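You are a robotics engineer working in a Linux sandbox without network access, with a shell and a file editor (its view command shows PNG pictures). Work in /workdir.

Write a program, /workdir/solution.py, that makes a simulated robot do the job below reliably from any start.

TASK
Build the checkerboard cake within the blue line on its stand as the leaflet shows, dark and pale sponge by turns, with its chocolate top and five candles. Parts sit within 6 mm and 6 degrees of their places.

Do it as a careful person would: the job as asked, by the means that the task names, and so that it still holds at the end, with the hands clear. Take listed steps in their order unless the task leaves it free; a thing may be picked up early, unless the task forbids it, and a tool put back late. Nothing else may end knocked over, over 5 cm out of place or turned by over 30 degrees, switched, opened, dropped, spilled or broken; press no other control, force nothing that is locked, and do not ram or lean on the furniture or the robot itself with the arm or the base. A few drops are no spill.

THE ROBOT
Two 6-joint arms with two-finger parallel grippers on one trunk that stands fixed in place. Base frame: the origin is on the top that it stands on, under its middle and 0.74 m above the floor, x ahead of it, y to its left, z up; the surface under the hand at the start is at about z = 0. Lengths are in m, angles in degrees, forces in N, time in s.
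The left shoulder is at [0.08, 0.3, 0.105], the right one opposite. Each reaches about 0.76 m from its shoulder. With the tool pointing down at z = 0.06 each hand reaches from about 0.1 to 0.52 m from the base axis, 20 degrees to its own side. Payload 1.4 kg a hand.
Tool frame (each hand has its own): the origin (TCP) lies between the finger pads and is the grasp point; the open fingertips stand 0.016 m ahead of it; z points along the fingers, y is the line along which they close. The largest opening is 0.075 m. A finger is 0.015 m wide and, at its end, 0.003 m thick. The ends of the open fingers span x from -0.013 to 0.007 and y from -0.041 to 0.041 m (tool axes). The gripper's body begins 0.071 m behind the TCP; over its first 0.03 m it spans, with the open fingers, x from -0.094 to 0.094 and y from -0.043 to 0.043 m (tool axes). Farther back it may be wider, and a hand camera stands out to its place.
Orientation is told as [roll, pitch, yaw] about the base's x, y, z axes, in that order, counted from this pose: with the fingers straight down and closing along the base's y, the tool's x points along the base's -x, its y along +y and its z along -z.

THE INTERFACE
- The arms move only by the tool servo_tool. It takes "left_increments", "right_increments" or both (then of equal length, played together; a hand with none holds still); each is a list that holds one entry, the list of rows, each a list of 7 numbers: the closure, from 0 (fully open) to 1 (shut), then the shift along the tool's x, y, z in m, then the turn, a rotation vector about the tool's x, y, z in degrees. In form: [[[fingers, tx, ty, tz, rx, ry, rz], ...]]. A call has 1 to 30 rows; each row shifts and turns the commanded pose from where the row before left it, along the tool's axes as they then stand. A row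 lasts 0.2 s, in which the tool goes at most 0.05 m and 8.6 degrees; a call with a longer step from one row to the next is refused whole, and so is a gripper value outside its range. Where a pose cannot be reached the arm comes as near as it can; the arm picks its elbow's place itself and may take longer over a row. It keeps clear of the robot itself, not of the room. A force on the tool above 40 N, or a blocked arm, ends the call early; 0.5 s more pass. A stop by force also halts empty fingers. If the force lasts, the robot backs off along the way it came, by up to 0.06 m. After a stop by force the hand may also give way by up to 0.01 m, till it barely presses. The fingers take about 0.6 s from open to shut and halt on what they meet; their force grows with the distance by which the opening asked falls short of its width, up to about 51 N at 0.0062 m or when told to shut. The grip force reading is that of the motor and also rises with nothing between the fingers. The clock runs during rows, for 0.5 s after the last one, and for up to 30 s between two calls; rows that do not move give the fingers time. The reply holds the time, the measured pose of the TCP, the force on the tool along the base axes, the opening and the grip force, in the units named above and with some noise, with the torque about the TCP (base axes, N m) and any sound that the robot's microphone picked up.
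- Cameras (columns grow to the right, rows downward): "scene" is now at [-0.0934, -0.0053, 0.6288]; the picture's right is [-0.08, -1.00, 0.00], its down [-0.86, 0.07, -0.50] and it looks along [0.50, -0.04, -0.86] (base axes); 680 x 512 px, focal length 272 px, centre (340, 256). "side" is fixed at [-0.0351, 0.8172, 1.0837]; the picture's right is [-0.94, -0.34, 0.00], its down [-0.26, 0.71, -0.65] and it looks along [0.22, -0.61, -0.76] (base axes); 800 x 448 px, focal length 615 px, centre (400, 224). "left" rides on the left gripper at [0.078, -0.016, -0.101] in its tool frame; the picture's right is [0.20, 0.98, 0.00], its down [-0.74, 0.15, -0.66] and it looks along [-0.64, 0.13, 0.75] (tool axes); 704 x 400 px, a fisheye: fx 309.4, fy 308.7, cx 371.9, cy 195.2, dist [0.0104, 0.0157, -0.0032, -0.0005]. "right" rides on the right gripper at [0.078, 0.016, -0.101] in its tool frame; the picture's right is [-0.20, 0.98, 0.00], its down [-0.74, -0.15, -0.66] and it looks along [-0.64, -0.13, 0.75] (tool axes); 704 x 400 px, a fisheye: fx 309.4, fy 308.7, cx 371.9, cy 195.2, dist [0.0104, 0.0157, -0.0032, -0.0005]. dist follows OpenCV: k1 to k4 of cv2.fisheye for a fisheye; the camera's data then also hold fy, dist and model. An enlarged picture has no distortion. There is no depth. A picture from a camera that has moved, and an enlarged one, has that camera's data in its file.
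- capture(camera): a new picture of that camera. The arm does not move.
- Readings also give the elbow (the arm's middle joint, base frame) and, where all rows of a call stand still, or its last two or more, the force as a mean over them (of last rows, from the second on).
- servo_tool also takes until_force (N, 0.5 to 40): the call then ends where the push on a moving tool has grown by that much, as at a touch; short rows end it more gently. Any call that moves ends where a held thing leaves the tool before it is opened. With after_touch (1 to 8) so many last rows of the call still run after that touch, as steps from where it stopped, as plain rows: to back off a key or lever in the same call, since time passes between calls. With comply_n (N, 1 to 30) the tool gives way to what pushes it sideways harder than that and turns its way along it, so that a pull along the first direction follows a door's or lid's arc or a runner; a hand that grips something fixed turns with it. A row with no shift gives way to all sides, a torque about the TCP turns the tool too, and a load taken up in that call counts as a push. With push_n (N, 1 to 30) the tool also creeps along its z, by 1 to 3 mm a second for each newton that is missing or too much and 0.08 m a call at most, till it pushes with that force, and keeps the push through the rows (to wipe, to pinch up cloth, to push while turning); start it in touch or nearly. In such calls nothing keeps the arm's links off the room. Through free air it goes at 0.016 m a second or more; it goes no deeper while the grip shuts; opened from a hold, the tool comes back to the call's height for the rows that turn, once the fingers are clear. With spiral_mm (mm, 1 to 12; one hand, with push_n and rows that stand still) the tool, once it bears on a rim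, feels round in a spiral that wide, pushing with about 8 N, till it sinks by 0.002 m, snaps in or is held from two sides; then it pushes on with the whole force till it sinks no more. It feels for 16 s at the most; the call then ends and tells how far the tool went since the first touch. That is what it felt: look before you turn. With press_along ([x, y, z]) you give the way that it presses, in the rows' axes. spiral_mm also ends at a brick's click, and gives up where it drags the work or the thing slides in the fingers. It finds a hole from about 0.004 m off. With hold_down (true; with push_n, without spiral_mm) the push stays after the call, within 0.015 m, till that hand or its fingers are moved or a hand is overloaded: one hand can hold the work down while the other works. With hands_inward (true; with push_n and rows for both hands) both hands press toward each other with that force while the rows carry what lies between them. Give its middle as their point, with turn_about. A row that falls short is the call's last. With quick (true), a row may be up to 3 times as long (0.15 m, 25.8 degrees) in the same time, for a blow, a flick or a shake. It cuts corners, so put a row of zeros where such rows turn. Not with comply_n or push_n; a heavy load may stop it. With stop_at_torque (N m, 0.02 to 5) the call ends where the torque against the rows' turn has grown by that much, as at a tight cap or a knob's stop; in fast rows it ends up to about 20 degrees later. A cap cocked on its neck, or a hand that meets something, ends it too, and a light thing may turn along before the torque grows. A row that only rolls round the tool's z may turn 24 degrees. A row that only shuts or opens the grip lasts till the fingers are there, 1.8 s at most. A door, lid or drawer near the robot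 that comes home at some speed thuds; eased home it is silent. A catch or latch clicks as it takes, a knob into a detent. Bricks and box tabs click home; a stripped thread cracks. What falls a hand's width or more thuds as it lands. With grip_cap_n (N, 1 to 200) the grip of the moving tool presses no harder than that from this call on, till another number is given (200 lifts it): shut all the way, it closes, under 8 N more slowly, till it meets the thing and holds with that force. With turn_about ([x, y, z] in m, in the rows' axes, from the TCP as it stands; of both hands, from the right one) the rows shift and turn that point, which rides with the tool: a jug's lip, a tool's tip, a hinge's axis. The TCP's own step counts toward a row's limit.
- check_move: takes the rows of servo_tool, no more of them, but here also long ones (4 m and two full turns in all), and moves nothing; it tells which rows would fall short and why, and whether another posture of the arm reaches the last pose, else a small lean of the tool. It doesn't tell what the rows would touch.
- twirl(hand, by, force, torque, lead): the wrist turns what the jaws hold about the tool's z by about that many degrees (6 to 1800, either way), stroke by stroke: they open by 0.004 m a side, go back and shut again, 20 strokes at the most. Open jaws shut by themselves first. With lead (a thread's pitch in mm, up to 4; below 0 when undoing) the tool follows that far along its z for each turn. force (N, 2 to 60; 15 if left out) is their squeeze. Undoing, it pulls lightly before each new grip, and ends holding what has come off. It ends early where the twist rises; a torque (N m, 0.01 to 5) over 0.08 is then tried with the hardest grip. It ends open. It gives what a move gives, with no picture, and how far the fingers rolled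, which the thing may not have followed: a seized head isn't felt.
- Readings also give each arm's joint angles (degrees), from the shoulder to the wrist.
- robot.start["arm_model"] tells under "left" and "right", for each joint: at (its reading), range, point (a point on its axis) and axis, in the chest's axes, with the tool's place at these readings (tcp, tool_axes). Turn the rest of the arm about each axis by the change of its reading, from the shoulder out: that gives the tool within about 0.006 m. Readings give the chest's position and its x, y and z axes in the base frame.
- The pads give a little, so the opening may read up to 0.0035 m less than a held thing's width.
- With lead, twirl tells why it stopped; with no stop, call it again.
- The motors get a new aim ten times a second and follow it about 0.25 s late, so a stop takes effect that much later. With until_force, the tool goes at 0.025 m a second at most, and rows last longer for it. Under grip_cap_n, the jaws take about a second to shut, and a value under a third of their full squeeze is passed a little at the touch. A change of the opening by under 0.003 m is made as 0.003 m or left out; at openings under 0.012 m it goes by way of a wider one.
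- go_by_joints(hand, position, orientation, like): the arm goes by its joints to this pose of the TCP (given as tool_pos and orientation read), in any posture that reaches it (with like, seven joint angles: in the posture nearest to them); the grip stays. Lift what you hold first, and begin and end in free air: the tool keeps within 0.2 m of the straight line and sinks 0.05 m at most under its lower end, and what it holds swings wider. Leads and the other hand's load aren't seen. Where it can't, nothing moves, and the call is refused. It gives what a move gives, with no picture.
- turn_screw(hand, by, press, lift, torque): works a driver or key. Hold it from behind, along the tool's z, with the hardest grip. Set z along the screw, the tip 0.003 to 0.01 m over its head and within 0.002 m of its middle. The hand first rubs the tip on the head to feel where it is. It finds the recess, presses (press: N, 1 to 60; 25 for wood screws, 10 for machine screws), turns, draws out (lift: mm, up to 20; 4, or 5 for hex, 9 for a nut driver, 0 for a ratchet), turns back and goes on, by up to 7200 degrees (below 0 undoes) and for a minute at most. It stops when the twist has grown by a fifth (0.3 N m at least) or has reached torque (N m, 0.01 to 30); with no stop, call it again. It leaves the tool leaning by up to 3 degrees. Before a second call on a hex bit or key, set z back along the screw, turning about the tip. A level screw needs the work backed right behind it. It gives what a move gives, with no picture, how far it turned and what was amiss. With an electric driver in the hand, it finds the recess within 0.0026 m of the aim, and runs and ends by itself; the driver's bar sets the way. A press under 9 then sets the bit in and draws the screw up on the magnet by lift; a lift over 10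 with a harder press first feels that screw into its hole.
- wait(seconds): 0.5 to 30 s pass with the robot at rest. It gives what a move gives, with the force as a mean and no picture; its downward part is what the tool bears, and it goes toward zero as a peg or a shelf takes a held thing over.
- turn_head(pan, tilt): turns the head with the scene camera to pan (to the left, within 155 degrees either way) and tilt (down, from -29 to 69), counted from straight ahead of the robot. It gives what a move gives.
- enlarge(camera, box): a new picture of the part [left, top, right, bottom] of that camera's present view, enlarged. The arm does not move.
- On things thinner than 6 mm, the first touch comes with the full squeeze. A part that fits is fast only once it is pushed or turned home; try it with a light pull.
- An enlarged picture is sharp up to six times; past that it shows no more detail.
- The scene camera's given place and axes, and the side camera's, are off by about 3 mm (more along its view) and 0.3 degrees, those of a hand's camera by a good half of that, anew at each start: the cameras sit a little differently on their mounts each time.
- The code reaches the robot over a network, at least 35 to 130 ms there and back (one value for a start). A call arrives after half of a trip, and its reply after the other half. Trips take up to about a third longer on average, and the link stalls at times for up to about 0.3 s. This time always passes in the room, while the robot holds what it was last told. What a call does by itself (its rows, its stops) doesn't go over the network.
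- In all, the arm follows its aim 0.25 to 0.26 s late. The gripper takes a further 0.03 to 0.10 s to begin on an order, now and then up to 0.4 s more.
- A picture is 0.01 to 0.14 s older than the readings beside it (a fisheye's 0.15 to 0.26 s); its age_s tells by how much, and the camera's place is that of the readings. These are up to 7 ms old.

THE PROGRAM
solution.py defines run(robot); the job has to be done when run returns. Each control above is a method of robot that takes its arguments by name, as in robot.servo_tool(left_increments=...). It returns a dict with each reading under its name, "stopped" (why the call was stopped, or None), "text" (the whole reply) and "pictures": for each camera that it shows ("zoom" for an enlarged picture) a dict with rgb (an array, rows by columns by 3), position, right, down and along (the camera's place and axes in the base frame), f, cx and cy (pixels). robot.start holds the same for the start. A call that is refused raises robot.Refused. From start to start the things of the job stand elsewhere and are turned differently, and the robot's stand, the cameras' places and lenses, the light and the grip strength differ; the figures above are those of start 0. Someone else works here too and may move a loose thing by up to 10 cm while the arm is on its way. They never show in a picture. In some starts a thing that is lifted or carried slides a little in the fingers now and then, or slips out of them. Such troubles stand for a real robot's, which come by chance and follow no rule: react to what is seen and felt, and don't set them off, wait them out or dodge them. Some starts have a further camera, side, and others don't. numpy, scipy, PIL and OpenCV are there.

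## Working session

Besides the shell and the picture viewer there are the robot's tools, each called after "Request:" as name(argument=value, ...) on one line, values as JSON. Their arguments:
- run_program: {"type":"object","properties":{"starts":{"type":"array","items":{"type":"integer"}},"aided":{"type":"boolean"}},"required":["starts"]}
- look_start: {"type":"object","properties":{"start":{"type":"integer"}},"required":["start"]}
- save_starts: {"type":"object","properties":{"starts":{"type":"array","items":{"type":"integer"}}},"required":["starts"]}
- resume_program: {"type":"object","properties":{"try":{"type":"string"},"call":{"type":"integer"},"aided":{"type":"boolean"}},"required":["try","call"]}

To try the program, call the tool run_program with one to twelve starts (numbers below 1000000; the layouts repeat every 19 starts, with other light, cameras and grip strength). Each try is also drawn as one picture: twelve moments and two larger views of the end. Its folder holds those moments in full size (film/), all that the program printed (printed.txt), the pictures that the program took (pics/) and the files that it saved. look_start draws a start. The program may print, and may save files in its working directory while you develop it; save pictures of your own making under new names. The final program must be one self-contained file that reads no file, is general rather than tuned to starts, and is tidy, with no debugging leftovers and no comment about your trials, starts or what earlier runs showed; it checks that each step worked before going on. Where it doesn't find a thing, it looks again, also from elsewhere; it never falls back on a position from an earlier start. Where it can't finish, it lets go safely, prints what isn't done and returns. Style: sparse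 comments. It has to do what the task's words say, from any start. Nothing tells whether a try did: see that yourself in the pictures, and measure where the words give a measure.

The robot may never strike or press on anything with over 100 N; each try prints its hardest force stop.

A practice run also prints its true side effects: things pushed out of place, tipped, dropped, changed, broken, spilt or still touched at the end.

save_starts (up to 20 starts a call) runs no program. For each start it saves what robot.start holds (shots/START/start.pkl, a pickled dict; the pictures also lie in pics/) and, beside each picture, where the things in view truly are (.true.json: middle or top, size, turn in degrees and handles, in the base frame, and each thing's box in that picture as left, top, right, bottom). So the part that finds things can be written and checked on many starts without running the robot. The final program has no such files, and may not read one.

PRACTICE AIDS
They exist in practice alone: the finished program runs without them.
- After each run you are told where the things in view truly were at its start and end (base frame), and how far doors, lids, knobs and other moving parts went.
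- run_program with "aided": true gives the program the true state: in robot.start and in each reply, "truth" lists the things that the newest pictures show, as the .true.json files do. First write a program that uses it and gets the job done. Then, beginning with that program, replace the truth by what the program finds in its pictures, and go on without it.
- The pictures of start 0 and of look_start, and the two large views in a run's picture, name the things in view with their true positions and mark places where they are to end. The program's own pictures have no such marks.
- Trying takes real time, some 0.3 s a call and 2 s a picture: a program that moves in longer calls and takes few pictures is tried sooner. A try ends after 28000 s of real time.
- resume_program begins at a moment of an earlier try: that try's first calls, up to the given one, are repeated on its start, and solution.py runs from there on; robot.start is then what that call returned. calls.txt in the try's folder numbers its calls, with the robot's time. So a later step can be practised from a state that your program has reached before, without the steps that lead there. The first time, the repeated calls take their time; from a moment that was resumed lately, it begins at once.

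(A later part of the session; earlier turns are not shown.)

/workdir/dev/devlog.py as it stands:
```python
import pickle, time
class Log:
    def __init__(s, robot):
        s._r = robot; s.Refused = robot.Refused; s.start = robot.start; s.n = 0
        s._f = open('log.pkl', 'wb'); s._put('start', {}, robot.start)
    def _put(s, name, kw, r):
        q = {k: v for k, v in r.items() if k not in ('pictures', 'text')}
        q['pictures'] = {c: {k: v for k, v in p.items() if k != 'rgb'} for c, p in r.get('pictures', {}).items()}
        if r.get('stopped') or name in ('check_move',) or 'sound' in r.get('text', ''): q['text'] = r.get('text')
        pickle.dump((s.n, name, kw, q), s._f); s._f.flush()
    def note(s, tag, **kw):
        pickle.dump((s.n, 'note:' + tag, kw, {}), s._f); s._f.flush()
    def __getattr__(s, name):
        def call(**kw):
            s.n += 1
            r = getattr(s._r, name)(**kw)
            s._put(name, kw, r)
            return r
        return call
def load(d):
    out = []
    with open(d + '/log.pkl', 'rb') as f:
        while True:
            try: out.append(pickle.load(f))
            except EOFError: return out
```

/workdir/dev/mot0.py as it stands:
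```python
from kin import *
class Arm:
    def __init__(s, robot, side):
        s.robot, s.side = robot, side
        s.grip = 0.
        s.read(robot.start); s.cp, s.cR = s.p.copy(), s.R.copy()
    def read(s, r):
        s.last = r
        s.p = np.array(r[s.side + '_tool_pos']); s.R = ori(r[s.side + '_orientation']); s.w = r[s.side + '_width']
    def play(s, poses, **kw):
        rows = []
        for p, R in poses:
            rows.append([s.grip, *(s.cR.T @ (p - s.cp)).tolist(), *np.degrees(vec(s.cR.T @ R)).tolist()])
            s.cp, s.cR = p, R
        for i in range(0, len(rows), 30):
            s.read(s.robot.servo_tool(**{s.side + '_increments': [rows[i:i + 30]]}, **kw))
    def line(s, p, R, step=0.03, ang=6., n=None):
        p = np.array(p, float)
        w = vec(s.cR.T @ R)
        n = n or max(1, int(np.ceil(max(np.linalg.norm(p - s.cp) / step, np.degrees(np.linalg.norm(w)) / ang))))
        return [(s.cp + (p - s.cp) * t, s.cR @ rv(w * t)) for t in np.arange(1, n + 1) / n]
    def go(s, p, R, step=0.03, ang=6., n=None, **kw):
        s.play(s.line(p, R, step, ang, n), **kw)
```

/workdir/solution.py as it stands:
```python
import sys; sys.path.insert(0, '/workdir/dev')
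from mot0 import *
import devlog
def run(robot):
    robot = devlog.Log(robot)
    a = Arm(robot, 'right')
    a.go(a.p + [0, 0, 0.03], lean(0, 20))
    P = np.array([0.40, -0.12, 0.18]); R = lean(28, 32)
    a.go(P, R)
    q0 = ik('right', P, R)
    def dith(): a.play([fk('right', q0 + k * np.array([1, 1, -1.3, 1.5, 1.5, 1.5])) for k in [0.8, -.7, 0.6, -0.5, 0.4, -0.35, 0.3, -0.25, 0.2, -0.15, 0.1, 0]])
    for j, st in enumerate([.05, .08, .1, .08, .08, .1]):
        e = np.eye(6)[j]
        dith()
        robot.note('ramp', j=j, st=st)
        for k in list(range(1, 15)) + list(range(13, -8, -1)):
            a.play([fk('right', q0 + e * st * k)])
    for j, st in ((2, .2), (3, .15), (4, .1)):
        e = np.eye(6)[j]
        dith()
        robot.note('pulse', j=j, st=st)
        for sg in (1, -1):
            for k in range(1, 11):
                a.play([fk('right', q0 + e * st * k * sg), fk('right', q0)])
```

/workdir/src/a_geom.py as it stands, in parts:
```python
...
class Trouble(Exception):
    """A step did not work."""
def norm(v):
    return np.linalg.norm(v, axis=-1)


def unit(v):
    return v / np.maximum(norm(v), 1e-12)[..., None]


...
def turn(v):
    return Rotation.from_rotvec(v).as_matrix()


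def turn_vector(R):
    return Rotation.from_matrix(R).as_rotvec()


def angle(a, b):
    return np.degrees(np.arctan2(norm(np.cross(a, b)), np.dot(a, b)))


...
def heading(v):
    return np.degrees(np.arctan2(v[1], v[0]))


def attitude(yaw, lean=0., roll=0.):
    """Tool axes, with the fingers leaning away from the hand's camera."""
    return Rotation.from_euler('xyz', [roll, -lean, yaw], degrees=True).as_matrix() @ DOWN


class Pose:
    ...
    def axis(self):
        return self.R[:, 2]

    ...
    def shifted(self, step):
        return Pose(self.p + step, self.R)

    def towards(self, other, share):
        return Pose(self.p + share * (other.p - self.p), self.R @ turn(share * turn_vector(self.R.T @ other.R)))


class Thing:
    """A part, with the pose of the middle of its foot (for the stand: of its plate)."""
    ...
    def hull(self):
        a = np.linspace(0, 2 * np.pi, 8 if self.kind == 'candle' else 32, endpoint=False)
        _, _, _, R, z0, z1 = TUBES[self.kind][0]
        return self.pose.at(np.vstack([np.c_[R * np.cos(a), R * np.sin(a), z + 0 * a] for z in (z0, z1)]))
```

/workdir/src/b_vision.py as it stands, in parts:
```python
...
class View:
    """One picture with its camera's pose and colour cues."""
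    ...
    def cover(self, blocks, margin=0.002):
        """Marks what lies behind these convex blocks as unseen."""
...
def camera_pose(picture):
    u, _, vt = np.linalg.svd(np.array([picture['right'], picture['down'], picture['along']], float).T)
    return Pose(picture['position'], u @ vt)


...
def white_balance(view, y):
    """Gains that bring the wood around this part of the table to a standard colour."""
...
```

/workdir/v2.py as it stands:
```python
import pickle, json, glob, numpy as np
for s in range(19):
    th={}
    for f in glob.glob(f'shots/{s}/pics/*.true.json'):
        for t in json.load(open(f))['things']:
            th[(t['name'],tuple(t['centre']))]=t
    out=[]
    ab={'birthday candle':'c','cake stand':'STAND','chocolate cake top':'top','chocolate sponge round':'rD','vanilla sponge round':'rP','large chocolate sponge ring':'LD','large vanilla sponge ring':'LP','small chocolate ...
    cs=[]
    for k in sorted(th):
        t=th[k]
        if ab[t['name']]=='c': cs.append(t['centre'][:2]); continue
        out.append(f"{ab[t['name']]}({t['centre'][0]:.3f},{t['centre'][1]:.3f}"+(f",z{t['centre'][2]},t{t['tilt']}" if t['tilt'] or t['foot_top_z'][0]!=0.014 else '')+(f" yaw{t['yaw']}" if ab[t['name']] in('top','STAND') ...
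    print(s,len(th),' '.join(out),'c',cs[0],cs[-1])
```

View /workdir/pics/a.png

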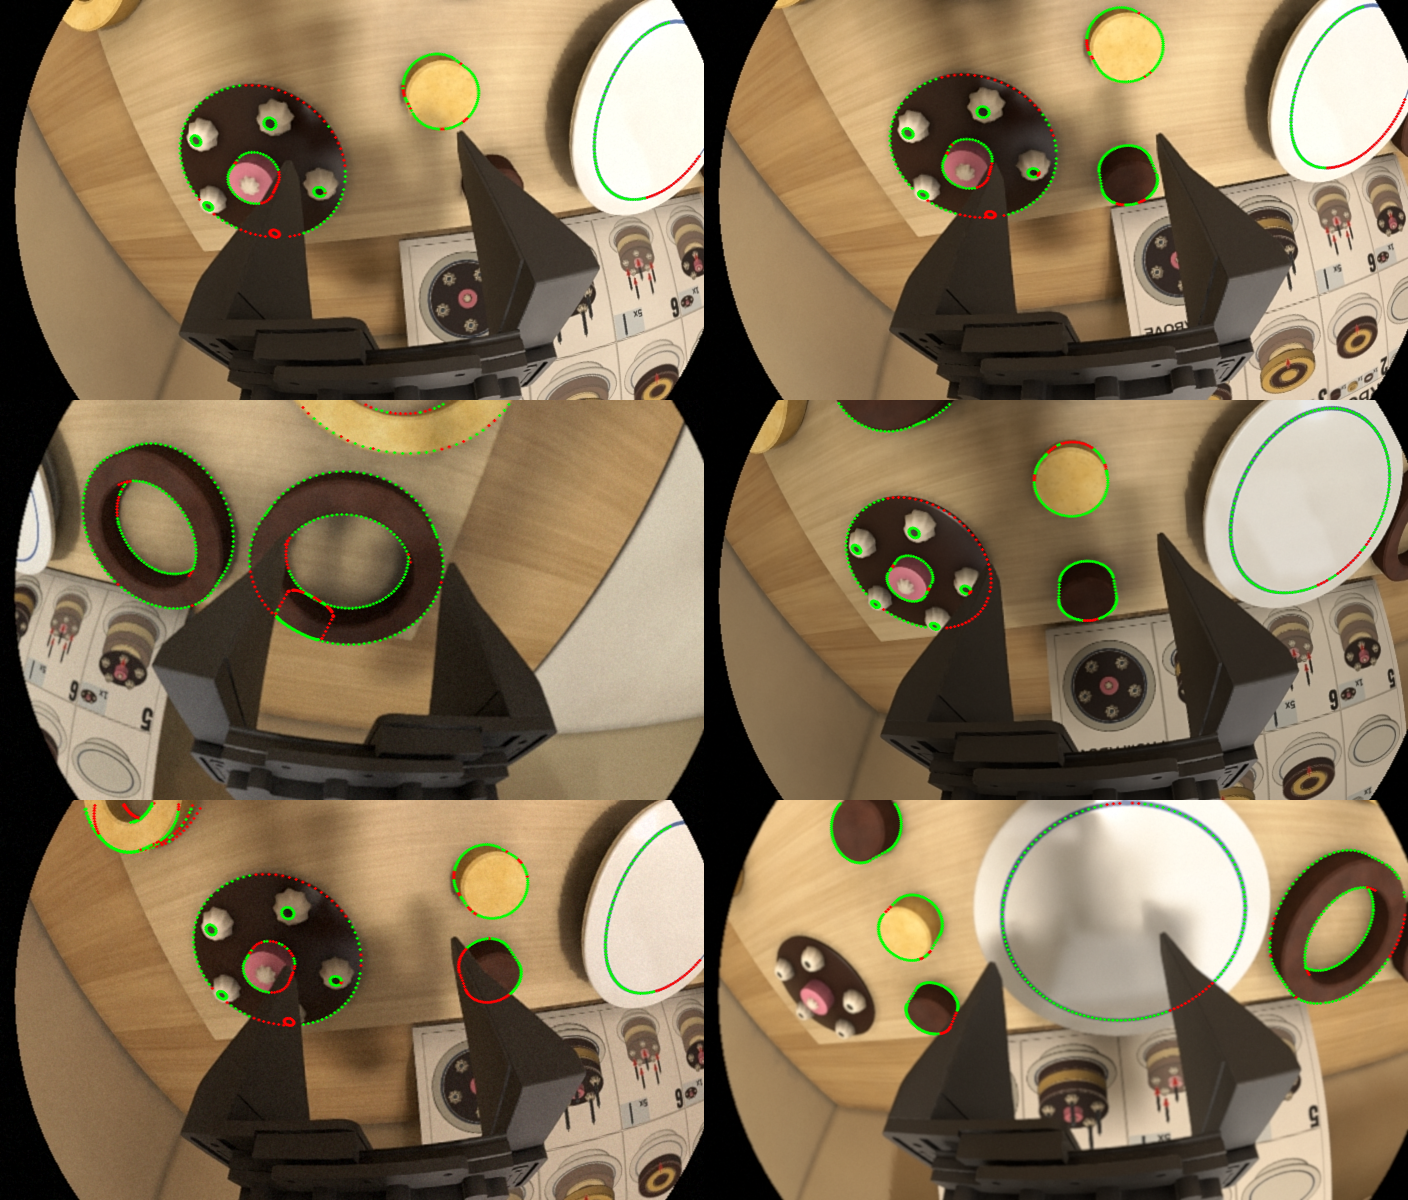

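View /workdir/start0/pics/000_scene.png

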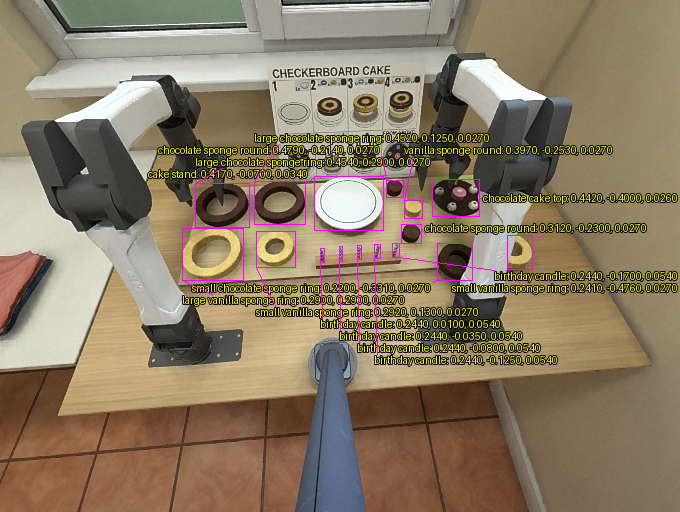

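View /workdir/start0/pics/000_side.png

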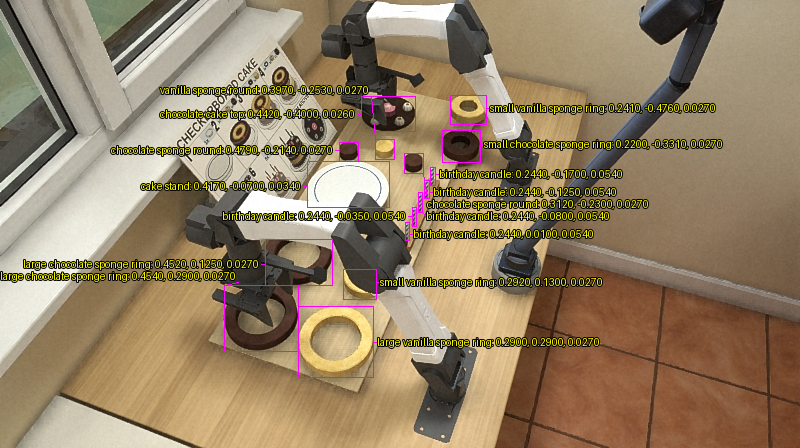

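```bash
cd /workdir; python3 v2.py; cat dev/mont.py; python3 - <<'E'
import json
d=json.load(open('shots/0/pics/000_scene.true.json'))
print(json.dumps(d)[:2500])
E
```

```text
0 16 STAND(0.417,-0.070 yaw-90.0) top(0.442,-0.400 yaw-90.0) rD(0.312,-0.230) rD(0.479,-0.214) LD(0.452,0.125) LD(0.454,0.290) LP(0.290,0.290) SD(0.220,-0.331) SP(0.241,-0.476) SP(0.292,0.130) rP(0.397,-0.253) c [0.244, -0.17] [0.244, 0.01]
1 16 STAND(0.417,-0.070 yaw-90.0) top(0.442,-0.400 yaw-90.0) rD(0.312,-0.230) rD(0.464,-0.284) LD(0.452,0.125) LD(0.454,0.290) LP(0.290,0.290) SD(0.169,-0.298,z0.02,t9) SP(0.224,-0.469) SP(0.292,0.130) rP(0.386,-0.212) c [0.244, -0.17] [0.244, 0.01]
2 16 STAND(0.416,-0.230 yaw-90.0) top(0.440,-0.560 yaw-90.0) rD(0.310,-0.389) rD(0.480,-0.390) LD(0.451,-0.035) LD(0.454,0.130) LP(0.290,0.131) SD(0.221,-0.487) SP(0.214,-0.625) SP(0.291,-0.029) rP(0.395,-0.389) c [0.243, -0.329] [0.243, -0.149]
3 16 STAND(0.416,-0.058 yaw-90.0) top(0.441,-0.388 yaw-90.0) rD(0.311,-0.218) rD(0.484,-0.262) LD(0.451,0.137) LD(0.453,0.302) LP(0.289,0.302) SD(0.276,-0.323) SP(0.223,-0.454) SP(0.291,0.142) rP(0.373,-0.254) c [0.243, -0.158] [0.243, 0.022]
4 16 STAND(0.417,-0.070 yaw-90.0) top(0.442,-0.400 yaw-90.0) rD(0.312,-0.230) rD(0.489,-0.249) LD(0.452,0.125) LD(0.454,0.290) LP(0.290,0.290) SD(0.203,-0.331,z0.025,t16) SP(0.237,-0.458) SP(0.292,0.130) rP(0.409,-0.287) c [0.244, -0.17] [0.244, 0.01]
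5 16 STAND(0.417,-0.270 yaw-90.0) top(0.442,-0.600 yaw-90.0) rD(0.312,-0.430) rD(0.482,-0.430) LD(0.452,-0.075) LD(0.454,0.090) LP(0.290,0.090) SD(0.164,-0.530,z0.013,t0) SP(0.254,-0.676) SP(0.292,-0.070) rP(0.397,-0.430) c [0.244, -0.37] [0.244, -0.19]
6 16 STAND(0.417,-0.270 yaw-90.0) top(0.442,-0.600 yaw-90.0) rD(0.312,-0.430) rD(0.486,-0.462) LD(0.452,-0.075) LD(0.454,0.090) LP(0.290,0.090) SD(0.145,-0.498,z0.013,t0) SP(0.231,-0.669) SP(0.292,-0.070) rP(0.406,-0.485) c [0.244, -0.37] [0.244, -0.19]
7 16 STAND(0.417,-0.120 yaw-90.0) top(0.442,-0.450 yaw-90.0) rD(0.312,-0.280) rD(0.477,-0.306) LD(0.452,0.075) LD(0.454,0.240) LP(0.290,0.240) SD(0.190,-0.362,z0.022,t12) SP(0.190,-0.498,z0.023,t13) SP(0.292,0.080) rP(0.390,-0.287) c [0.244, -0.22] [0.244, -0.04]
8 16 STAND(0.415,-0.191 yaw-90.0) top(0.439,-0.521 yaw-90.0) rD(0.310,-0.351) rD(0.467,-0.329) LD(0.450,0.004) LD(0.452,0.169) LP(0.288,0.169) SD(0.166,-0.431,z0.02,t9) SP(0.190,-0.579,z0.023,t13) SP(0.290,0.009) rP(0.389,-0.380) c [0.242, -0.291] [0.242, -0.111]
9 16 STAND(0.417,-0.120 yaw-90.0) top(0.442,-0.450 yaw-90.0) rD(0.312,-0.280) rD(0.485,-0.301) LD(0.452,0.075) LD(0.454,0.240) LP(0.290,0.240) SD(0.277,-0.385) SP(0.240,-0.515) SP(0.292,0.080) rP(0.386,-0.297) c [0.244, -0.22] [0.244, -0.04]
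10 16 STAND(0.417,-0.070 yaw-90.0) top(0.442,-0.400 yaw-90.0) rD(0.312,-0.230) rD(0.479,-0.252) LD(0.452,0.125) LD(0.454,0.290) LP(0.290,0.290) SD(0.201,-0.332,z0.025,t15) SP(0.277,-0.455) SP(0.292,0.130) rP(0.382,-0.230) c [0.244, -0.17] [0.244, 0.01]
11 16 STAND(0.417,-0.070 yaw-90.0) top(0.442,-0.400 yaw-90.0) rD(0.312,-0.230) rD(0.483,-0.259) LD(0.452,0.125) LD(0.454,0.290) LP(0.290,0.290) SD(0.217,-0.297) SP(0.176,-0.435,z0.021,t10) SP(0.292,0.130) rP(0.381,-0.214) c [0.244, -0.17] [0.244, 0.01]
12 16 STAND(0.417,-0.070 yaw-90.0) top(0.442,-0.400 yaw-90.0) rD(0.312,-0.230) rD(0.487,-0.277) LD(0.452,0.125) LD(0.454,0.290) LP(0.290,0.290) SD(0.206,-0.309,z0.026,t17) SP(0.191,-0.464,z0.023,t13) SP(0.292,0.130) rP(0.414,-0.208) c [0.244, -0.17] [0.244, 0.01]
13 16 STAND(0.412,-0.056 yaw-90.0) top(0.439,-0.386 yaw-90.0) rD(0.308,-0.217) rD(0.467,-0.214) LD(0.446,0.139) LD(0.447,0.304) LP(0.283,0.303) SD(0.183,-0.316,z0.022,t12) SP(0.275,-0.442) SP(0.286,0.143) rP(0.393,-0.216) c [0.239, -0.067] [0.24, -0.112]
14 16 STAND(0.417,-0.220 yaw-90.0) top(0.442,-0.550 yaw-90.0) rD(0.312,-0.380) rD(0.480,-0.404) LD(0.452,-0.025) LD(0.454,0.140) LP(0.290,0.140) SD(0.186,-0.610,z0.022,t12) SP(0.148,-0.456,z0.013,t0) SP(0.292,-0.020) rP(0.395,-0.420) c [0.244, -0.32] [0.244, -0.14]
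15 16 STAND(0.417,-0.270 yaw-90.0) top(0.442,-0.600 yaw-90.0) rD(0.312,-0.430) rD(0.481,-0.452) LD(0.452,-0.075) LD(0.454,0.090) LP(0.290,0.090) SD(0.150,-0.486,z0.013,t0) SP(0.247,-0.650) SP(0.292,-0.070) rP(0.397,-0.430) c [0.244, -0.37] [0.244, -0.19]
16 16 STAND(0.417,-0.270 yaw-90.0) top(0.442,-0.600 yaw-90.0) rD(0.312,-0.430) rD(0.472,-0.446) LD(0.452,-0.075) LD(0.454,0.090) LP(0.290,0.090) SD(0.151,-0.487,z0.013,t0) SP(0.244,-0.671) SP(0.292,-0.070) rP(0.378,-0.415) c [0.244, -0.37] [0.244, -0.19]
17 16 STAND(0.417,-0.270 yaw-90.0) top(0.442,-0.600 yaw-90.0) rD(0.312,-0.430) rD(0.482,-0.430) LD(0.452,-0.075) LD(0.454,0.090) LP(0.290,0.090) SD(0.173,-0.635,z0.021,t10) SP(0.146,-0.483,z0.013,t0) SP(0.292,-0.070) rP(0.394,-0.413) c [0.244, -0.37] [0.244, -0.19]
18 16 STAND(0.412,-0.051 yaw-89.0) top(0.440,-0.381 yaw-89.0) rD(0.309,-0.212) rD(0.497,-0.228) LD(0.445,0.144) LD(0.445,0.309) LP(0.281,0.307) SD(0.275,-0.318) SP(0.276,-0.438) SP(0.285,0.147) rP(0.407,-0.225) c [0.238, 0.027] [0.24, -0.108]
import sys, cv2, numpy as np
def mont(ims, cols, out, w=None):
    ims=[cv2.imread(i) if isinstance(i,str) else i for i in ims]
    if w: ims=[cv2.resize(i,(w,int(i.shape[0]*w/i.shape[1])),interpolation=cv2.INTER_AREA) for i in ims]
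    H=max(i.shape[0] for i in ims); W=max(i.shape[1] for i in ims)
    ims=[np.pad(i,((0,H-i.shape[0]),(0,W-i.shape[1]),(0,0))) for i in ims]
    while len(ims)%cols: ims.append(np.zeros_like(ims[0]))
    cv2.imwrite(out,np.vstack([np.hstack(ims[i:i+cols]) for i in range(0,len(ims),cols)]))
if __name__=='__main__':
    import glob
    d=glob.glob(f'/workdir/runs/{sys.argv[1]}*')[0]
    mont([glob.glob(f'{d}/pics/{int(n):03d}_*.png')[0] for n in sys.argv[4:]],int(sys.argv[2]),'/workdir/pics/a.png',int(sys.argv[3]) or None)
{"time_s": 0.0, "things": [{"name": "cake stand", "centre": [0.417, -0.07, 0.034], "size": [0.192, 0.192, 0.04], "yaw": -90.0, "tilt": 0, "foot_top_z": [0.014, 0.054], "box": [314, 176, 383, 230]}, {"name": "chocolate sponge round", "centre": [0.312, -0.23, 0.027], "size": [0.047, 0.047, 0.026], "yaw": -90.0, "tilt": 0, "foot_top_z": [0.014, 0.04], "box": [401, 224, 421, 243]}, {"name": "small vanilla sponge ring", "centre": [0.241, -0.476, 0.027], "size": [0.095, 0.095, 0.026], "yaw": 3.0, "tilt": 0, "foot_top_z": [0.014, 0.04], "box": [507, 235, 532, 269]}, {"name": "large chocolate sponge ring", "centre": [0.454, 0.29, 0.027], "size": [0.144, 0.144, 0.026], "yaw": -90.0, "tilt": 0, "foot_top_z": [0.014, 0.04], "box": [195, 183, 249, 227]}, {"name": "vanilla sponge round", "centre": [0.397, -0.253, 0.027], "size": [0.047, 0.047, 0.026], "yaw": 139.0, "tilt": 0, "foot_top_z": [0.014, 0.04], "box": [404, 200, 422, 218]}, {"name": "small chocolate sponge ring", "centre": [0.22, -0.331, 0.027], "size": [0.095, 0.095, 0.026], "yaw": 63.0, "tilt": 0, "foot_top_z": [0.014, 0.04], "box": [437, 243, 472, 280]}, {"name": "large vanilla sponge ring", "centre": [0.29, 0.29, 0.027], "size": [0.144, 0.144, 0.026], "yaw": -90.0, "tilt": 0, "foot_top_z": [0.014, 0.04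], "box": [182, 228, 243, 280]}, {"name": "chocolate sponge round", "centre": [0.479, -0.214, 0.027], "size": [0.047, 0.047, 0.026], "yaw": 159.0, "tilt": 0, "foot_top_z": [0.014, 0.04], "box": [386, 180, 403, 197]}, {"name": "small vanilla sponge ring", "centre": [0.292, 0.13, 0.027], "size": [0.095, 0.095, 0.026], "yaw": -90.0, "tilt": 0, "foot_top_z": [0.014, 0.04], "box": [256, 231, 295, 267]}, {"name": "large chocolate sponge ring", "centre": [0.452, 0.125, 0.027], "size": [0.144, 0.144, 0.026], "yaw": -90.0, "tilt": 0, "foot_top_z": [0.014, 0.04], "box": [254, 181, 305, 224]}, {"name": "chocolate cake top", "centre": [0.442, -0.4, 0.026], "size": [0.146, 0.146, 0.023], "yaw": -90.0, "tilt": 0, "foot_top_z": [0.014, 0.037], "box": [432, 179, 479, 216]}, {"name": "birthday candle", "centre": [0.244, 0.01, 0.054], "size": [0.008, 0.008, 0.07], "yaw": -90.0, "tilt": 0, "foot_top_z": [0.019, 0.089], "box": [320, 248, 324, 262]}, {"name": "birthday candle", "centre": [0.244, -0.035, 0.054], "size": [0.008, 0.008, 0.07], "yaw": -90.0, "tilt": 0, "foot_top_z": [0.019, 0.089], "box": [339, 246, 342, 261]}, {"name": "birthday candle", "centre": [0.244, -0.08, 0.054], "size": [0.008, 0.008, 0.07], "yaw": -90.0, "
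```

```bash
cd /workdir; python3 - <<'E'
import pickle, numpy as np
for s in (0,6):
    d=pickle.load(open(f'shots/{s}/start.pkl','rb'))
    print([k for k in d])
    m=d['arm_model']['right']
    print(m if s==0 else '')
    print({k:v for k,v in d['pictures']['right'].items() if k!='rgb'})
    print(d['head pan, tilt'], {k:v for k,v in d['pictures']['scene'].items() if k!='rgb'})
for s in range(19):
    d=pickle.load(open(f'shots/{s}/start.pkl','rb'))
    print(s,d['head pan, tilt'],d['pictures']['scene']['position'],round(d['pictures']['scene']['f']),d['right_tool_pos'],d['left_tool_pos'],list(d['pictures']))
E
```

```text
['stopped', 'text', 'clock', 'left_tool_pos', 'left_orientation', 'left_force', 'left_ft_torque', 'left_width', 'left_grip_force', 'left_joint angles', 'left_elbow', 'right_tool_pos', 'right_orientation', 'right_force', 'right_ft_torque', 'right_width', 'right_grip_force', 'right_joint angles', 'right_elbow', 'chest position', 'chest axes', 'head pan, tilt', 'pictures', 'arm_model']
{'at': [0.38, 26.67, 0.0, 73.81, 81.16, 89.69, 0.49], 'range': [[-148.0, 173.0], [-88.0, 118.0], [0.0, 0.0], [2.0, 175.0], [-88.0, 88.0], [2.0, 178.0], [-118.0, 118.0]], 'point': [[0.06, -0.3, -0.0409], [0.08, -0.2998, 0.0], [0.08, -0.2998, 0.0], [0.1985, -0.2991, 0.236], [0.4503, -0.2974, 0.2504], [0.4877, -0.2972, 0.1753], [0.4472, -0.2973, 0.1411]], 'axis': [[0.0, 0.0, 1.0], [-0.0066, 1.0, 0.0], [0.0, 0.0, 0.0], [-0.0066, 1.0, 0.0], [-0.0066, 1.0, 0.0], [-0.9996, -0.0066, 0.0285], [-0.0285, 0.0053, -0.9996]], 'slides': [False, False, False, False, False, False, False], 'tcp': [0.3995, -0.2965, 0.0115], 'tool_axes': [[-0.9996, 0.0019, 0.0286], [0.0021, 1.0, 0.0052], [-0.0285, 0.0053, -0.9996]]}
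{'position': array([ 0.3246, -0.2807,  0.2185]), 'right': array([ 2.057e-01,  9.786e-01, -5.000e-04]), 'down': array([ 0.7563, -0.1586,  0.6347]), 'along': array([ 0.621 , -0.1309, -0.7728]), 'f': 309.4, 'cx': 371.9, 'cy': 195.2, 'fy': 308.7, 'dist': array([ 0.0104,  0.0157, -0.0032, -0.0005]), 'model': 'fisheye', 'age_s': 0.214}
[-4.6, 59.8] {'position': array([-0.0934, -0.0053,  0.6288]), 'right': array([-0.0799, -0.9968,  0.    ]), 'down': array([-0.8618,  0.069 , -0.5025]), 'along': array([ 0.5009, -0.0401, -0.8646]), 'f': 271.7, 'cx': 340.0, 'cy': 256.0, 'age_s': 0.089}
['stopped', 'text', 'clock', 'left_tool_pos', 'left_orientation', 'left_force', 'left_ft_torque', 'left_width', 'left_grip_force', 'left_joint angles', 'left_elbow', 'right_tool_pos', 'right_orientation', 'right_force', 'right_ft_torque', 'right_width', 'right_grip_force', 'right_joint angles', 'right_elbow', 'chest position', 'chest axes', 'head pan, tilt', 'pictures', 'arm_model']

{'position': array([ 0.1068, -0.5134,  0.2186]), 'right': array([ 0.2039,  0.9789, -0.011 ]), 'down': array([ 0.7463, -0.1482,  0.6489]), 'along': array([ 0.6336, -0.1405, -0.7608]), 'f': 309.4, 'cx': 371.9, 'cy': 195.2, 'fy': 308.7, 'dist': array([ 0.0104,  0.0157, -0.0032, -0.0005]), 'model': 'fisheye', 'age_s': 0.222}
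[-24.9, 60.8] {'position': array([-0.1003, -0.0278,  0.6277]), 'right': array([-0.4216, -0.9068,  0.    ]), 'down': array([-0.7914,  0.368 , -0.4882]), 'along': array([ 0.4427, -0.2058, -0.8728]), 'f': 258.6, 'cx': 340.0, 'cy': 256.0, 'age_s': 0.025}
0 [-4.6, 59.8] [-0.0934 -0.0053  0.6288] 272 [0.3993, -0.2966, 0.1165] [0.3974, 0.2965, 0.1057] ['scene', 'right', 'left', 'side']
1 [-9.1, 57.1] [-0.091  -0.0111  0.632 ] 294 [0.3973, -0.2964, 0.1262] [0.3985, 0.2965, 0.1238] ['scene', 'right', 'left', 'side']
2 [-19.3, 51.7] [-0.0889 -0.025   0.6389] 260 [0.3987, -0.2962, 0.1176] [0.3967, 0.2966, 0.1111] ['scene', 'right', 'left', 'side']
3 [-9.7, 46.4] [-0.081  -0.0135  0.646 ] 298 [0.3971, -0.2964, 0.1259] [0.3995, 0.2964, 0.1198] ['scene', 'right', 'left', 'side']
4 [-11.1, 46.0] [-0.081  -0.0155  0.6466] 286 [0.397, -0.2965, 0.1266] [0.3988, 0.2959, 0.1161] ['scene', 'right', 'left', 'side']
5 [-28.7, 63.5] [-0.1052 -0.03    0.6246] 256 [0.3962, -0.2966, 0.1211] [0.399, 0.2965, 0.1142] ['scene', 'right', 'left', 'side']
6 [-24.9, 60.8] [-0.1003 -0.0278  0.6277] 259 [0.1828, -0.5305, 0.1183] [0.3974, 0.2968, 0.1117] ['scene', 'right', 'left', 'side']
7 [-12.4, 57.4] [-0.0921 -0.0149  0.6316] 300 [0.398, -0.2967, 0.1197] [0.3985, 0.296, 0.1128] ['scene', 'right', 'left', 'side']
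8 [-23.9, 55.1] [-0.0941 -0.0292  0.6345] 290 [0.3986, -0.2968, 0.119] [0.398, 0.2964, 0.1187] ['scene', 'right', 'left', 'side']
9 [-14.6, 52.9] [-0.0882 -0.0186  0.6373] 328 [0.3953, -0.2966, 0.1237] [0.3986, 0.2962, 0.1166] ['scene', 'right', 'left', 'side']
10 [-11.9, 60.0] [-0.0948 -0.0138  0.6286] 280 [0.4004, -0.2965, 0.1164] [0.399, 0.2965, 0.1078] ['scene', 'right', 'left', 'side']
11 [-10.7, 59.7] [-0.0942 -0.0125  0.6289] 330 [0.3987, -0.2964, 0.1188] [0.3968, 0.2962, 0.1124] ['scene', 'right', 'left', 'side']
12 [-12.9, 50.9] [-0.0858 -0.017   0.6399] 341 [0.3988, -0.2963, 0.1188] [0.3984, 0.2962, 0.1124] ['scene', 'right', 'left', 'side']
13 [-4.5, 55.5] [-0.0887 -0.0055  0.6339] 274 [0.3996, -0.2972, 0.1191] [0.3952, 0.2963, 0.113] ['scene', 'right', 'left', 'side']
14 [-24.4, 58.2] [-0.0974 -0.0284  0.6307] 258 [0.3954, -0.296, 0.1217] [0.3972, 0.2965, 0.1202] ['scene', 'right', 'left', 'side']
15 [-18.4, 57.9] [-0.0945 -0.0218  0.6311] 270 [0.398, -0.2964, 0.1195] [0.3974, 0.2962, 0.1126] ['scene', 'right', 'left', 'side']
16 [-28.1, 55.4] [-0.0968 -0.0338  0.6341] 304 [0.3998, -0.296, 0.1165] [0.3982, 0.2964, 0.1072] ['scene', 'right', 'left', 'side']
17 [-25.1, 51.7] [-0.0918 -0.032   0.6388] 327 [0.3955, -0.2975, 0.1209] [0.397, 0.2961, 0.1202] ['scene', 'right', 'left', 'side']
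18 [-6.0, 46.6] [-0.0804 -0.0083  0.6458] 320 [0.3994, -0.2966, 0.119] [0.3975, 0.2964, 0.1124] ['scene', 'right', 'left', 'side']
```

```bash
cd /workdir; cat > src/c_arm.py <<'E'
# ---------------------------------------------------------------- arms

SHOULDER, LINKS, ELBOW = (0.02, 0.105), np.array([0.264, 0.2523, 0.074]), 13.75
WRIST = np.array([-0.044, 0, -0.1663])
LIMITS = np.array([[-125, -70, 30, -80, -70, -112], [125, 110, 168, 83, 70, 112]])
SHAKE = np.outer([0.4, -0.35, 0.3, -0.25, 0.2, -0.15, 0.1, 0], [1, 1, -1.3, 1.5, 1.5, 1.5])
OPEN = 0.0755
# Cuts through a finger: place along the tool's z, extent along x, thickness.
FINGER = [(0.016, -0.004, 0.007, 0.003), (0., -0.013, 0.007, 0.006), (-0.03, -0.03, 0.004, 0.018),
          (-0.05, -0.055, 0., 0.028), (-0.07, -0.085, -0.002, 0.028)]
PAD = np.array([0.001, 0, 0.011])
# How far off the readings may be: joints (degrees), the arm's foot, the camera's place (m) and its aim (degrees).
DOUBT = np.array([1, 1, 1.5, 3, 3, 3] + [0.004] * 3 + [0.0015] * 3 + [0.2] * 3)


def skeleton(q):
    """Shoulder, elbow, forearm's end and wrist, from the arm's foot."""
    slopes = np.radians(np.cumsum(q[1:4]) - [0, ELBOW, 0])
    r = np.cumsum(np.r_[SHOULDER[0], LINKS * np.sin(slopes)])
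    z = np.cumsum(np.r_[SHOULDER[1], LINKS * np.cos(slopes)])
    return np.c_[r * np.cos(np.radians(q[0])), r * np.sin(np.radians(q[0])), z]


def forward(q):
    R = turn(UP * np.radians(q[0])) @ Rotation.from_euler('YXZ', [sum(q[1:4]) - 180, *q[4:]], True).as_matrix() @ DOWN
    return Pose(skeleton(q)[-1] - R @ WRIST, R)


def inverse(pose):
    wrist = pose.at(WRIST)
    swing = heading(wrist)
    pitch, yaw, roll = Rotation.from_matrix(turn(-UP * np.radians(swing)) @ pose.R @ DOWN).as_euler('YXZ', True)
    a, b, c = LINKS
    r = norm(wrist[:2]) + c * np.sin(np.radians(pitch)) - SHOULDER[0]
    z = wrist[2] + c * np.cos(np.radians(pitch)) - SHOULDER[1]
    bend = np.arccos(np.clip((r * r + z * z - a * a - b * b) / (2 * a * b), -1, 1))
    shoulder = np.degrees(np.arctan2(r, z) - np.arctan2(b * np.sin(bend), a + b * np.cos(bend)))
    elbow = np.degrees(bend) + ELBOW
    return np.array([swing, shoulder, elbow, 180 + pitch - shoulder - elbow, yaw, roll])


def box(xs, ys, zs):
    return np.array([[x, y, z] for z in zs for x in xs for y in ys], float)


def hand_blocks(width):
    """Convex blocks that make up the fingers and the gripper's body, in the tool's axes."""
    blocks = []
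    for side in (1, -1):
        cuts = [box((x0, x1), side * (width / 2 + np.array([0, t])), [z]) for z, x0, x1, t in FINGER]
        blocks += [np.vstack(pair) for pair in zip(cuts, cuts[1:])]
    half = max(0.045, width / 2 + 0.03)
    return blocks + [box((-0.094, 0.006), (-half, half), (-0.1, -0.066))]


class Arm:
    """One arm, with a model of how its true pose differs from its readings."""

    def __init__(self, robot, side):
        self.robot, self.side = robot, side
        self.foot = np.r_[np.add(robot.start['arm_model'][side]['point'][0], robot.start['chest position'])[:2], 0]
        self.error, self.sightings = np.zeros(len(DOUBT)), []
        self.closure, self.held = 0., None
        self.read(robot.start)
        self.aim = self.q
        self.mount = forward(self.q).shifted(self.foot).inverse() * camera_pose(robot.start['pictures'][side])
        self.gain = white_balance(View(robot.start['pictures'][side]), self.pose.p[1])

    def read(self, reply):
        R = Rotation.from_euler('xyz', reply[f'{self.side}_orientation'], True).as_matrix() @ DOWN
        self.q = inverse(Pose(reply[f'{self.side}_tool_pos'] - self.foot, R))
        self.width = reply[f'{self.side}_width']

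    def tool(self, q, error=None):
        error = self.error if error is None else error
        return forward(q + error[:6]).shifted(self.foot + error[6:9])

    def camera(self, q, error=None):
        error = self.error if error is None else error
        return self.tool(q, error) * self.mount * Pose(error[9:12], turn(np.radians(error[12:])))

    @property
    def pose(self):
        return self.tool(self.q)

    def solve(self, pose, spare=0.):
        """The joint readings that put the tool there, or None."""
        q = inverse(pose.shifted(-self.foot - self.error[6:9])) - self.error[:6]
        return q if (q > LIMITS[0] + spare).all() and (q < LIMITS[1] - spare).all() else None

    def points(self, width):
        """Points on the fingers, the body and the camera, in the tool's axes."""
        blocks = hand_blocks(width)
        stalk = np.linspace([0, 0, -0.09], self.mount.p, 5)
        camera = self.mount.at(box((-0.015, 0.015), (-0.015, 0.015), (-0.028, 0.002)))
        return np.vstack([np.linspace(b[:4], b[4:], 3).reshape(-1, 3) for b in blocks] + [stalk, camera])

    def blocks(self):
        joints = np.vstack([0 * UP, skeleton(self.q + self.error[:6])]) + self.foot
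        cube = box(*[(-0.03, 0.03)] * 3)
        links = [np.vstack([a + cube, b + cube]) for a, b in zip(joints, [*joints[1:], self.pose.at(WRIST * [1, 0, 0.6])])]
        return links + [self.pose.at(b) for b in (*hand_blocks(self.width), self.points(self.width)[-13:])]

    def look(self, box=None):
        reply = self.robot.enlarge(camera=self.side, box=box) if box else self.robot.capture(camera=self.side)
        self.read(reply)
        picture = reply['pictures']['zoom' if box else self.side]
        self.q = inverse((camera_pose(picture) * self.mount.inverse()).shifted(-self.foot))
        view = View(picture, self.gain, self.camera(self.q))
        view.cover([self.pose.at(block) for block in hand_blocks(self.width)])
        return view

    def learn(self, view, fit, place):
        """Refines the model with a level thing that was seen here and is known to lie at `place`."""
        self.sightings.append((self.q, view.pose.inverse() * fit.pose, place, 0.006 + 3 * fit.spread[3:5].max()))

        def misses(x):
            rows = []
            for q, seen, true, tilt in self.sightings:
                pose = self.camera(q, x * DOUBT) * seen
                rows += [(pose.p - true) / [0.002, 0.002, 0.0015], pose.axis[:2] / tilt]
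            rows = np.concatenate(rows)
            return np.r_[rows / (1 + rows ** 2 / 9) ** 0.3, x]

        self.error = least_squares(misses, self.error / DOUBT, max_nfev=12).x * DOUBT

    def play(self, path, **options):
        """Runs through these joint angles, one a row, and comes to rest."""
        path = [*path, path[-1], path[-1]]
        for first in range(0, len(path), 30):
            poses = [forward(q) for q in (self.aim, *path[first:first + 30])]
            steps = [a.inverse() * b for a, b in zip(poses, poses[1:])]
            rows = [[self.closure, *s.p.tolist(), *np.degrees(turn_vector(s.R)).tolist()] for s in steps]
            reply = self.robot.servo_tool(**{f'{self.side}_increments': [rows]}, **options)
            self.read(reply)
            self.aim = path[first:first + 30][-1]
            if reply['stopped']:
                self.aim = self.q
                raise Trouble(f'the {self.side} arm was stopped: {reply["stopped"]}')

    def steps(self, goals, pace):
        """Rows from the present aim through these joint angles, at most `pace` metres each."""
        path = [self.aim]
        for goal in goals:
            poses = [forward(q) for q in np.linspace(path[-1], goal, 7)]
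            rate = max(max(norm(b.p - a.p) / pace, norm(turn_vector(a.R.T @ b.R)) / min(4 * pace, 0.13))
                       for a, b in zip(poses, poses[1:]))
            path += list(np.linspace(path[-1], goal, int(6 * rate) + 2)[1:])
        return path[1:]

    def line(self, goal, pace=0.012):
        start = self.tool(self.aim)
        count = int(norm(goal.p - start.p) / 0.02) + 1
        goals = [self.solve(start.towards(goal, share), -2) for share in np.linspace(0, 1, count + 1)[1:]]
        if any(q is None for q in goals):
            raise Trouble(f'the {self.side} hand cannot reach its goal')
        return self.steps(goals, pace)

    def move(self, goal, pace=0.012):
        self.play(self.line(goal, pace))

    def settle(self, goal, pace=0.012, strength=1.):
        """Moves in a line and ends with a fading shake, which frees the joints from their friction."""
        path = self.line(goal, pace)
        self.play([*path, *(path[-1] + strength * SHAKE)])

    def raised(self, q, level):
        """The same pose at this height, leaning out as far as the reach demands."""
        pose = self.tool(q)
        out = unit((pose.p - self.foot) * [1, 1, 0])
        for lean in np.radians(np.arange(0, 60, 2.)):
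            p = np.r_[pose.p[:2], max(level, pose.p[2])] - 0.1 * lean * out * (norm(pose.p - self.foot) > 0.4)
            lifted = self.solve(Pose(p, turn(lean * np.cross(out, UP)) @ pose.R), -2)
            if lifted is not None:
                return lifted
        return q

    def fingers(self, width, force=None):
        self.closure = float(np.clip(1 - width / OPEN, 0, 1))
        self.play([self.aim], **({'grip_cap_n': force} if force else {}))
E
cat > src/d_table.py <<'E'
# ---------------------------------------------------------------- the table

LAYERS = [[('large', a), ('small', b), ('round', a)] for a, b in (('dark', 'pale'), ('pale', 'dark'), ('dark', 'pale'))]
PARTS = [*LAYERS[0], *LAYERS[1], *LAYERS[2], ('top', None)] + [('candle', None)] * 5


class Table:
    """Keeps the map of the table and moves the arms over it."""

    def __init__(self, robot):
        self.robot = robot
        self.arms = [Arm(robot, side) for side in ('right', 'left')]
        self.head = robot.start['pictures']['scene']
        self.gain = white_balance(View(self.head), 0.)
        self.loose, self.cake, self.mapped = [], [], {}
        self.posts = [Thing('post', None, Pose(p)) for p in (0 * UP, *(arm.foot for arm in self.arms))]

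    @property
    def stand(self):
        return self.cake[0]

    def others(self, *skip):
        return [thing for thing in self.loose + self.cake if thing not in skip]

    def room(self, points, *skip):
        """The least distance of these points from the board, the leaflet and all things but the skipped ones."""
        x, _, z = points.T
        middle = self.stand.pose.p[0] if self.cake else 0.42
        gaps = [z.min(), np.hypot(np.maximum(middle - 0.21 - x, 0), np.maximum(z - BOARD_Z, 0)).min(),
                (middle + np.minimum(0.13 + 0.55 * z, 0.2) - x).min()]
        for thing in self.others(*skip) + self.posts:
            near = points[norm(points[:, :2] - thing.pose.p[:2]) < thing.radius + 0.08]
            gaps += [thing.gap(near).min()] if len(near) else []
        return min(gaps)

    def travel(self, arm, goal, margin=0.02):
        """Takes the hand to these joint angles, over whatever lies between."""
        points = arm.points(arm.width)
        if arm.held:
            points = np.vstack([points, arm.held.hull()])
        low = min(arm.tool(q).p[2] for q in (arm.aim, goal))
        best = None
        for level in np.arange(low, 0.32, 0.015):
            ends = [arm.raised(q, level) for q in (arm.aim, goal)]
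            count = int(abs(ends[1] - ends[0]).max() / 2) + 2
            gap = min(self.room(arm.tool(q).at(points)) for q in np.linspace(*ends, count))
            if best is None or gap > best[0]:
                best = gap, ends
            if gap >= margin:
                break
        arm.play(arm.steps([*best[1], goal], 0.02 if arm.held else 0.035))

    def park(self, arm, swing=40., reach=0.27):
        """Holds the hand high, turned outward by `swing` degrees."""
        swing *= np.sign(arm.foot[1])
        pose = Pose(arm.foot, turn(UP * np.radians(swing))) * Pose([reach, 0, 0.23], attitude(0, 38))
        goal = arm.solve(pose, -2)
        if abs(goal - arm.aim).max() > 6:
            self.travel(arm, goal, 0.04 if self.cake else 0.15)

    def scene(self, centre, span):
        """An enlarged picture from the head of the place within `span` of `centre`."""
        ray = centre - self.head['position']
        self.robot.turn_head(pan=float(heading(ray)), tilt=float(min(angle(ray, ray * [1, 1, 0]), 68)))
        half = min(self.head['f'] * span / norm(ray), 330)
        cx, cy = self.head['cx'], self.head['cy']
        box = [int(v) for v in (cx - half, cy - 0.75 * half, cx + half, cy + 0.75 * half)]
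        view = View(self.robot.enlarge(camera='scene', box=box)['pictures']['zoom'], self.gain)
        view.cover([block for arm in self.arms for block in arm.blocks()], 0.008)
        return view
E
```

```text
(no output)
```

```bash
cd /workdir; cat > build.py <<'E'
import glob, sys, re
parts = [open(f).read().strip('\n') for f in sorted(glob.glob('/workdir/src/[a-y]_*.py'))]
mode = sys.argv[1] if len(sys.argv) > 1 else 'final'
if mode == 'final':
    text = '\n\n\n'.join(parts + [open('/workdir/src/z_run.py').read().strip('\n')]) + '\n'
    text = ''.join(l for l in text.splitlines(True) if not l.rstrip().endswith('#dev'))
else:
    text = '\n\n\n'.join(parts + [open('/workdir/dev/hooks.py').read(), open(f'/workdir/dev/{mode}.py').read()])
open('/workdir/solution.py', 'w').write(text)
compile(text, 'solution.py', 'exec'); print(mode, text.count('\n'), 'lines')
E
cat > dev/hooks.py <<'E'
import pickle, time
np.set_printoptions(precision=1, suppress=True, linewidth=200)
class Log:
    me = None
    def __init__(s, robot):
        s._r = robot; s.Refused = robot.Refused; s.start = robot.start; s.n = 0; s.pic = 0; s.truth = robot.start.get('truth'); Log.me = s
        s._f = open('log.pkl', 'wb'); s._t = open('notes.txt', 'w'); s._put('start', {}, robot.start); s.t0 = time.time()
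    def _put(s, name, kw, r):
        q = {k: v for k, v in r.items() if k not in ('pictures', 'text')}
        q['pictures'] = {c: {k: v for k, v in p.items() if k != 'rgb'} for c, p in r.get('pictures', {}).items()}
        s.pic += len(q['pictures']); s.last = r
        if r.get('truth'): s.truth = r['truth']
        if r.get('stopped') or 'sound' in r.get('text', '').lower() or 'hear' in r.get('text', '').lower():
            q['text'] = r.get('text'); note('TEXT', r.get('stopped'), [l for l in r['text'].splitlines() if 'sound' in l.lower() or 'hear' in l.lower()])
        pickle.dump((s.n, name, kw, q), s._f); s._f.flush()
    def __getattr__(s, name):
        def call(**kw):
            s.n += 1
            r = getattr(s._r, name)(**kw)
            s._put(name, kw, r)
            return r
        return call
def note(*a):
    s = Log.me
    if s: print(f'c{s.n} p{s.pic}', *[round(float(x), 2) if isinstance(x, (float, np.floating)) else x for x in a], file=s._t, flush=True)
def keep(tag, **kw):
    s = Log.me
    if s: pickle.dump((s.n, 'note:' + tag, dict(kw, pic=s.pic), {}), s._f); s._f.flush()
E
cat > dev/x_survey.py <<'E'
def run(robot):
    robot = Log(robot)
    t = Table(robot)
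    r, l = t.arms
    t.park(l); t.park(r)
    for a in t.arms: note('parked', a.aim, a.q - a.aim, (a.pose.p - a.tool(a.aim).p) * 1e3)
    y = np.tan(np.radians(robot.start['head pan, tilt'][0])) * 0.45
    for dy in (0, .3, -.3):
        t.scene(np.array([0.33, y + dy, 0.02]), 0.28); keep('tile', q=[a.q for a in t.arms], c=np.array([0.33, y + dy, 0.02]))
    t.scene(np.array([0.25, y, 0.05]), 0.17); keep('candles', q=[a.q for a in t.arms])
    t.park(r, -50, 0.42)
    note('parked', r.aim, r.q - r.aim, (r.pose.p - r.tool(r.aim).p) * 1e3)
    t.scene(np.array([0.3, y - 0.3, 0.02]), 0.28); keep('tile', q=[a.q for a in t.arms], c=np.array([0.3, y - .3, 0.02]))
    t.park(r, 0, 0.27)
    t.scene(np.array([0.3, y - 0.3, 0.02]), 0.28); keep('tile', q=[a.q for a in t.arms], c=np.array([0.3, y - .3, 0.02]))
E
sed -i 's/^exec(.*$/exec("\\n".join(open(f).read() for f in sorted(glob.glob("\/workdir\/src\/[a-y]_*.py"))+["\/workdir\/dev\/hooks.py"]))/' dev/lib.py
cat >> dev/lib.py <<'E'
class Fake:
    Refused=Exception
    def __init__(s,n): s.start=pickle.load(open(f'/workdir/shots/{n%19}/start.pkl','rb'))
def load(d):
    out = []
    with open(glob.glob(f'/workdir/runs/{d}*')[0] + '/log.pkl', 'rb') as f:
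        while True:
            try: out.append(pickle.load(f))
            except EOFError: return out
E
python3 build.py x_survey; cd dev; python3 - <<'E'
from lib import *
t=Table(Fake(0))
for a in t.arms:
    print(a.q,a.pose.p,a.mount.p*1e3,a.gain, inverse(forward(a.q))-a.q)
    for sw,re in ((40,.27),(-50,.42),(0,.27)):
        pose = Pose(a.foot, turn(UP * np.radians(sw*np.sign(a.foot[1])))) * Pose([re, 0, 0.23], attitude(0, 38))
        print(a.solve(pose,-2))
    print([a.tool(a.raised(a.q,h)).p for h in (.15,.2,.25,.3)], a.raised(a.q,.25))
E
```

```text
x_survey 726 lines
[ 0.36 26.52 73.98 81.09  0.31 -0.46] [ 0.4  -0.3   0.12] [ 77.55  16.29 -99.79] [0.99 1.   1.04] [0. 0. 0. 0. 0. 0.]
[-40.   -21.48 102.92  60.56   0.     0.  ]
[50.   10.49 74.32 57.18  0.   -0.  ]
[  0.   -21.48 102.92  60.56   0.     0.  ]
[array([ 0.4 , -0.3 ,  0.15]), array([ 0.4, -0.3,  0.2]), array([ 0.4 , -0.3 ,  0.25]), array([ 0.4, -0.3,  0.3])] [ 0.31 10.64 63.55 83.41  0.42 -0.43]
[-0.38 25.37 78.01 77.62 -0.31  0.48] [0.4  0.3  0.11] [  77.6   -16.7  -100.87] [0.98 1.   1.1 ] [ 0.  0.  0. -0.  0. -0.]
[ 40.   -21.48 102.92  60.56   0.    -0.  ]
[-50.    10.49  74.32  57.18   0.     0.  ]
[  0.   -21.48 102.92  60.56   0.     0.  ]
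[array([0.4 , 0.3 , 0.15]), array([0.4, 0.3, 0.2]), array([0.4 , 0.3 , 0.25]), array([0.4, 0.3, 0.3])] [-0.33  9.49 65.08 82.42 -0.42  0.45]
```

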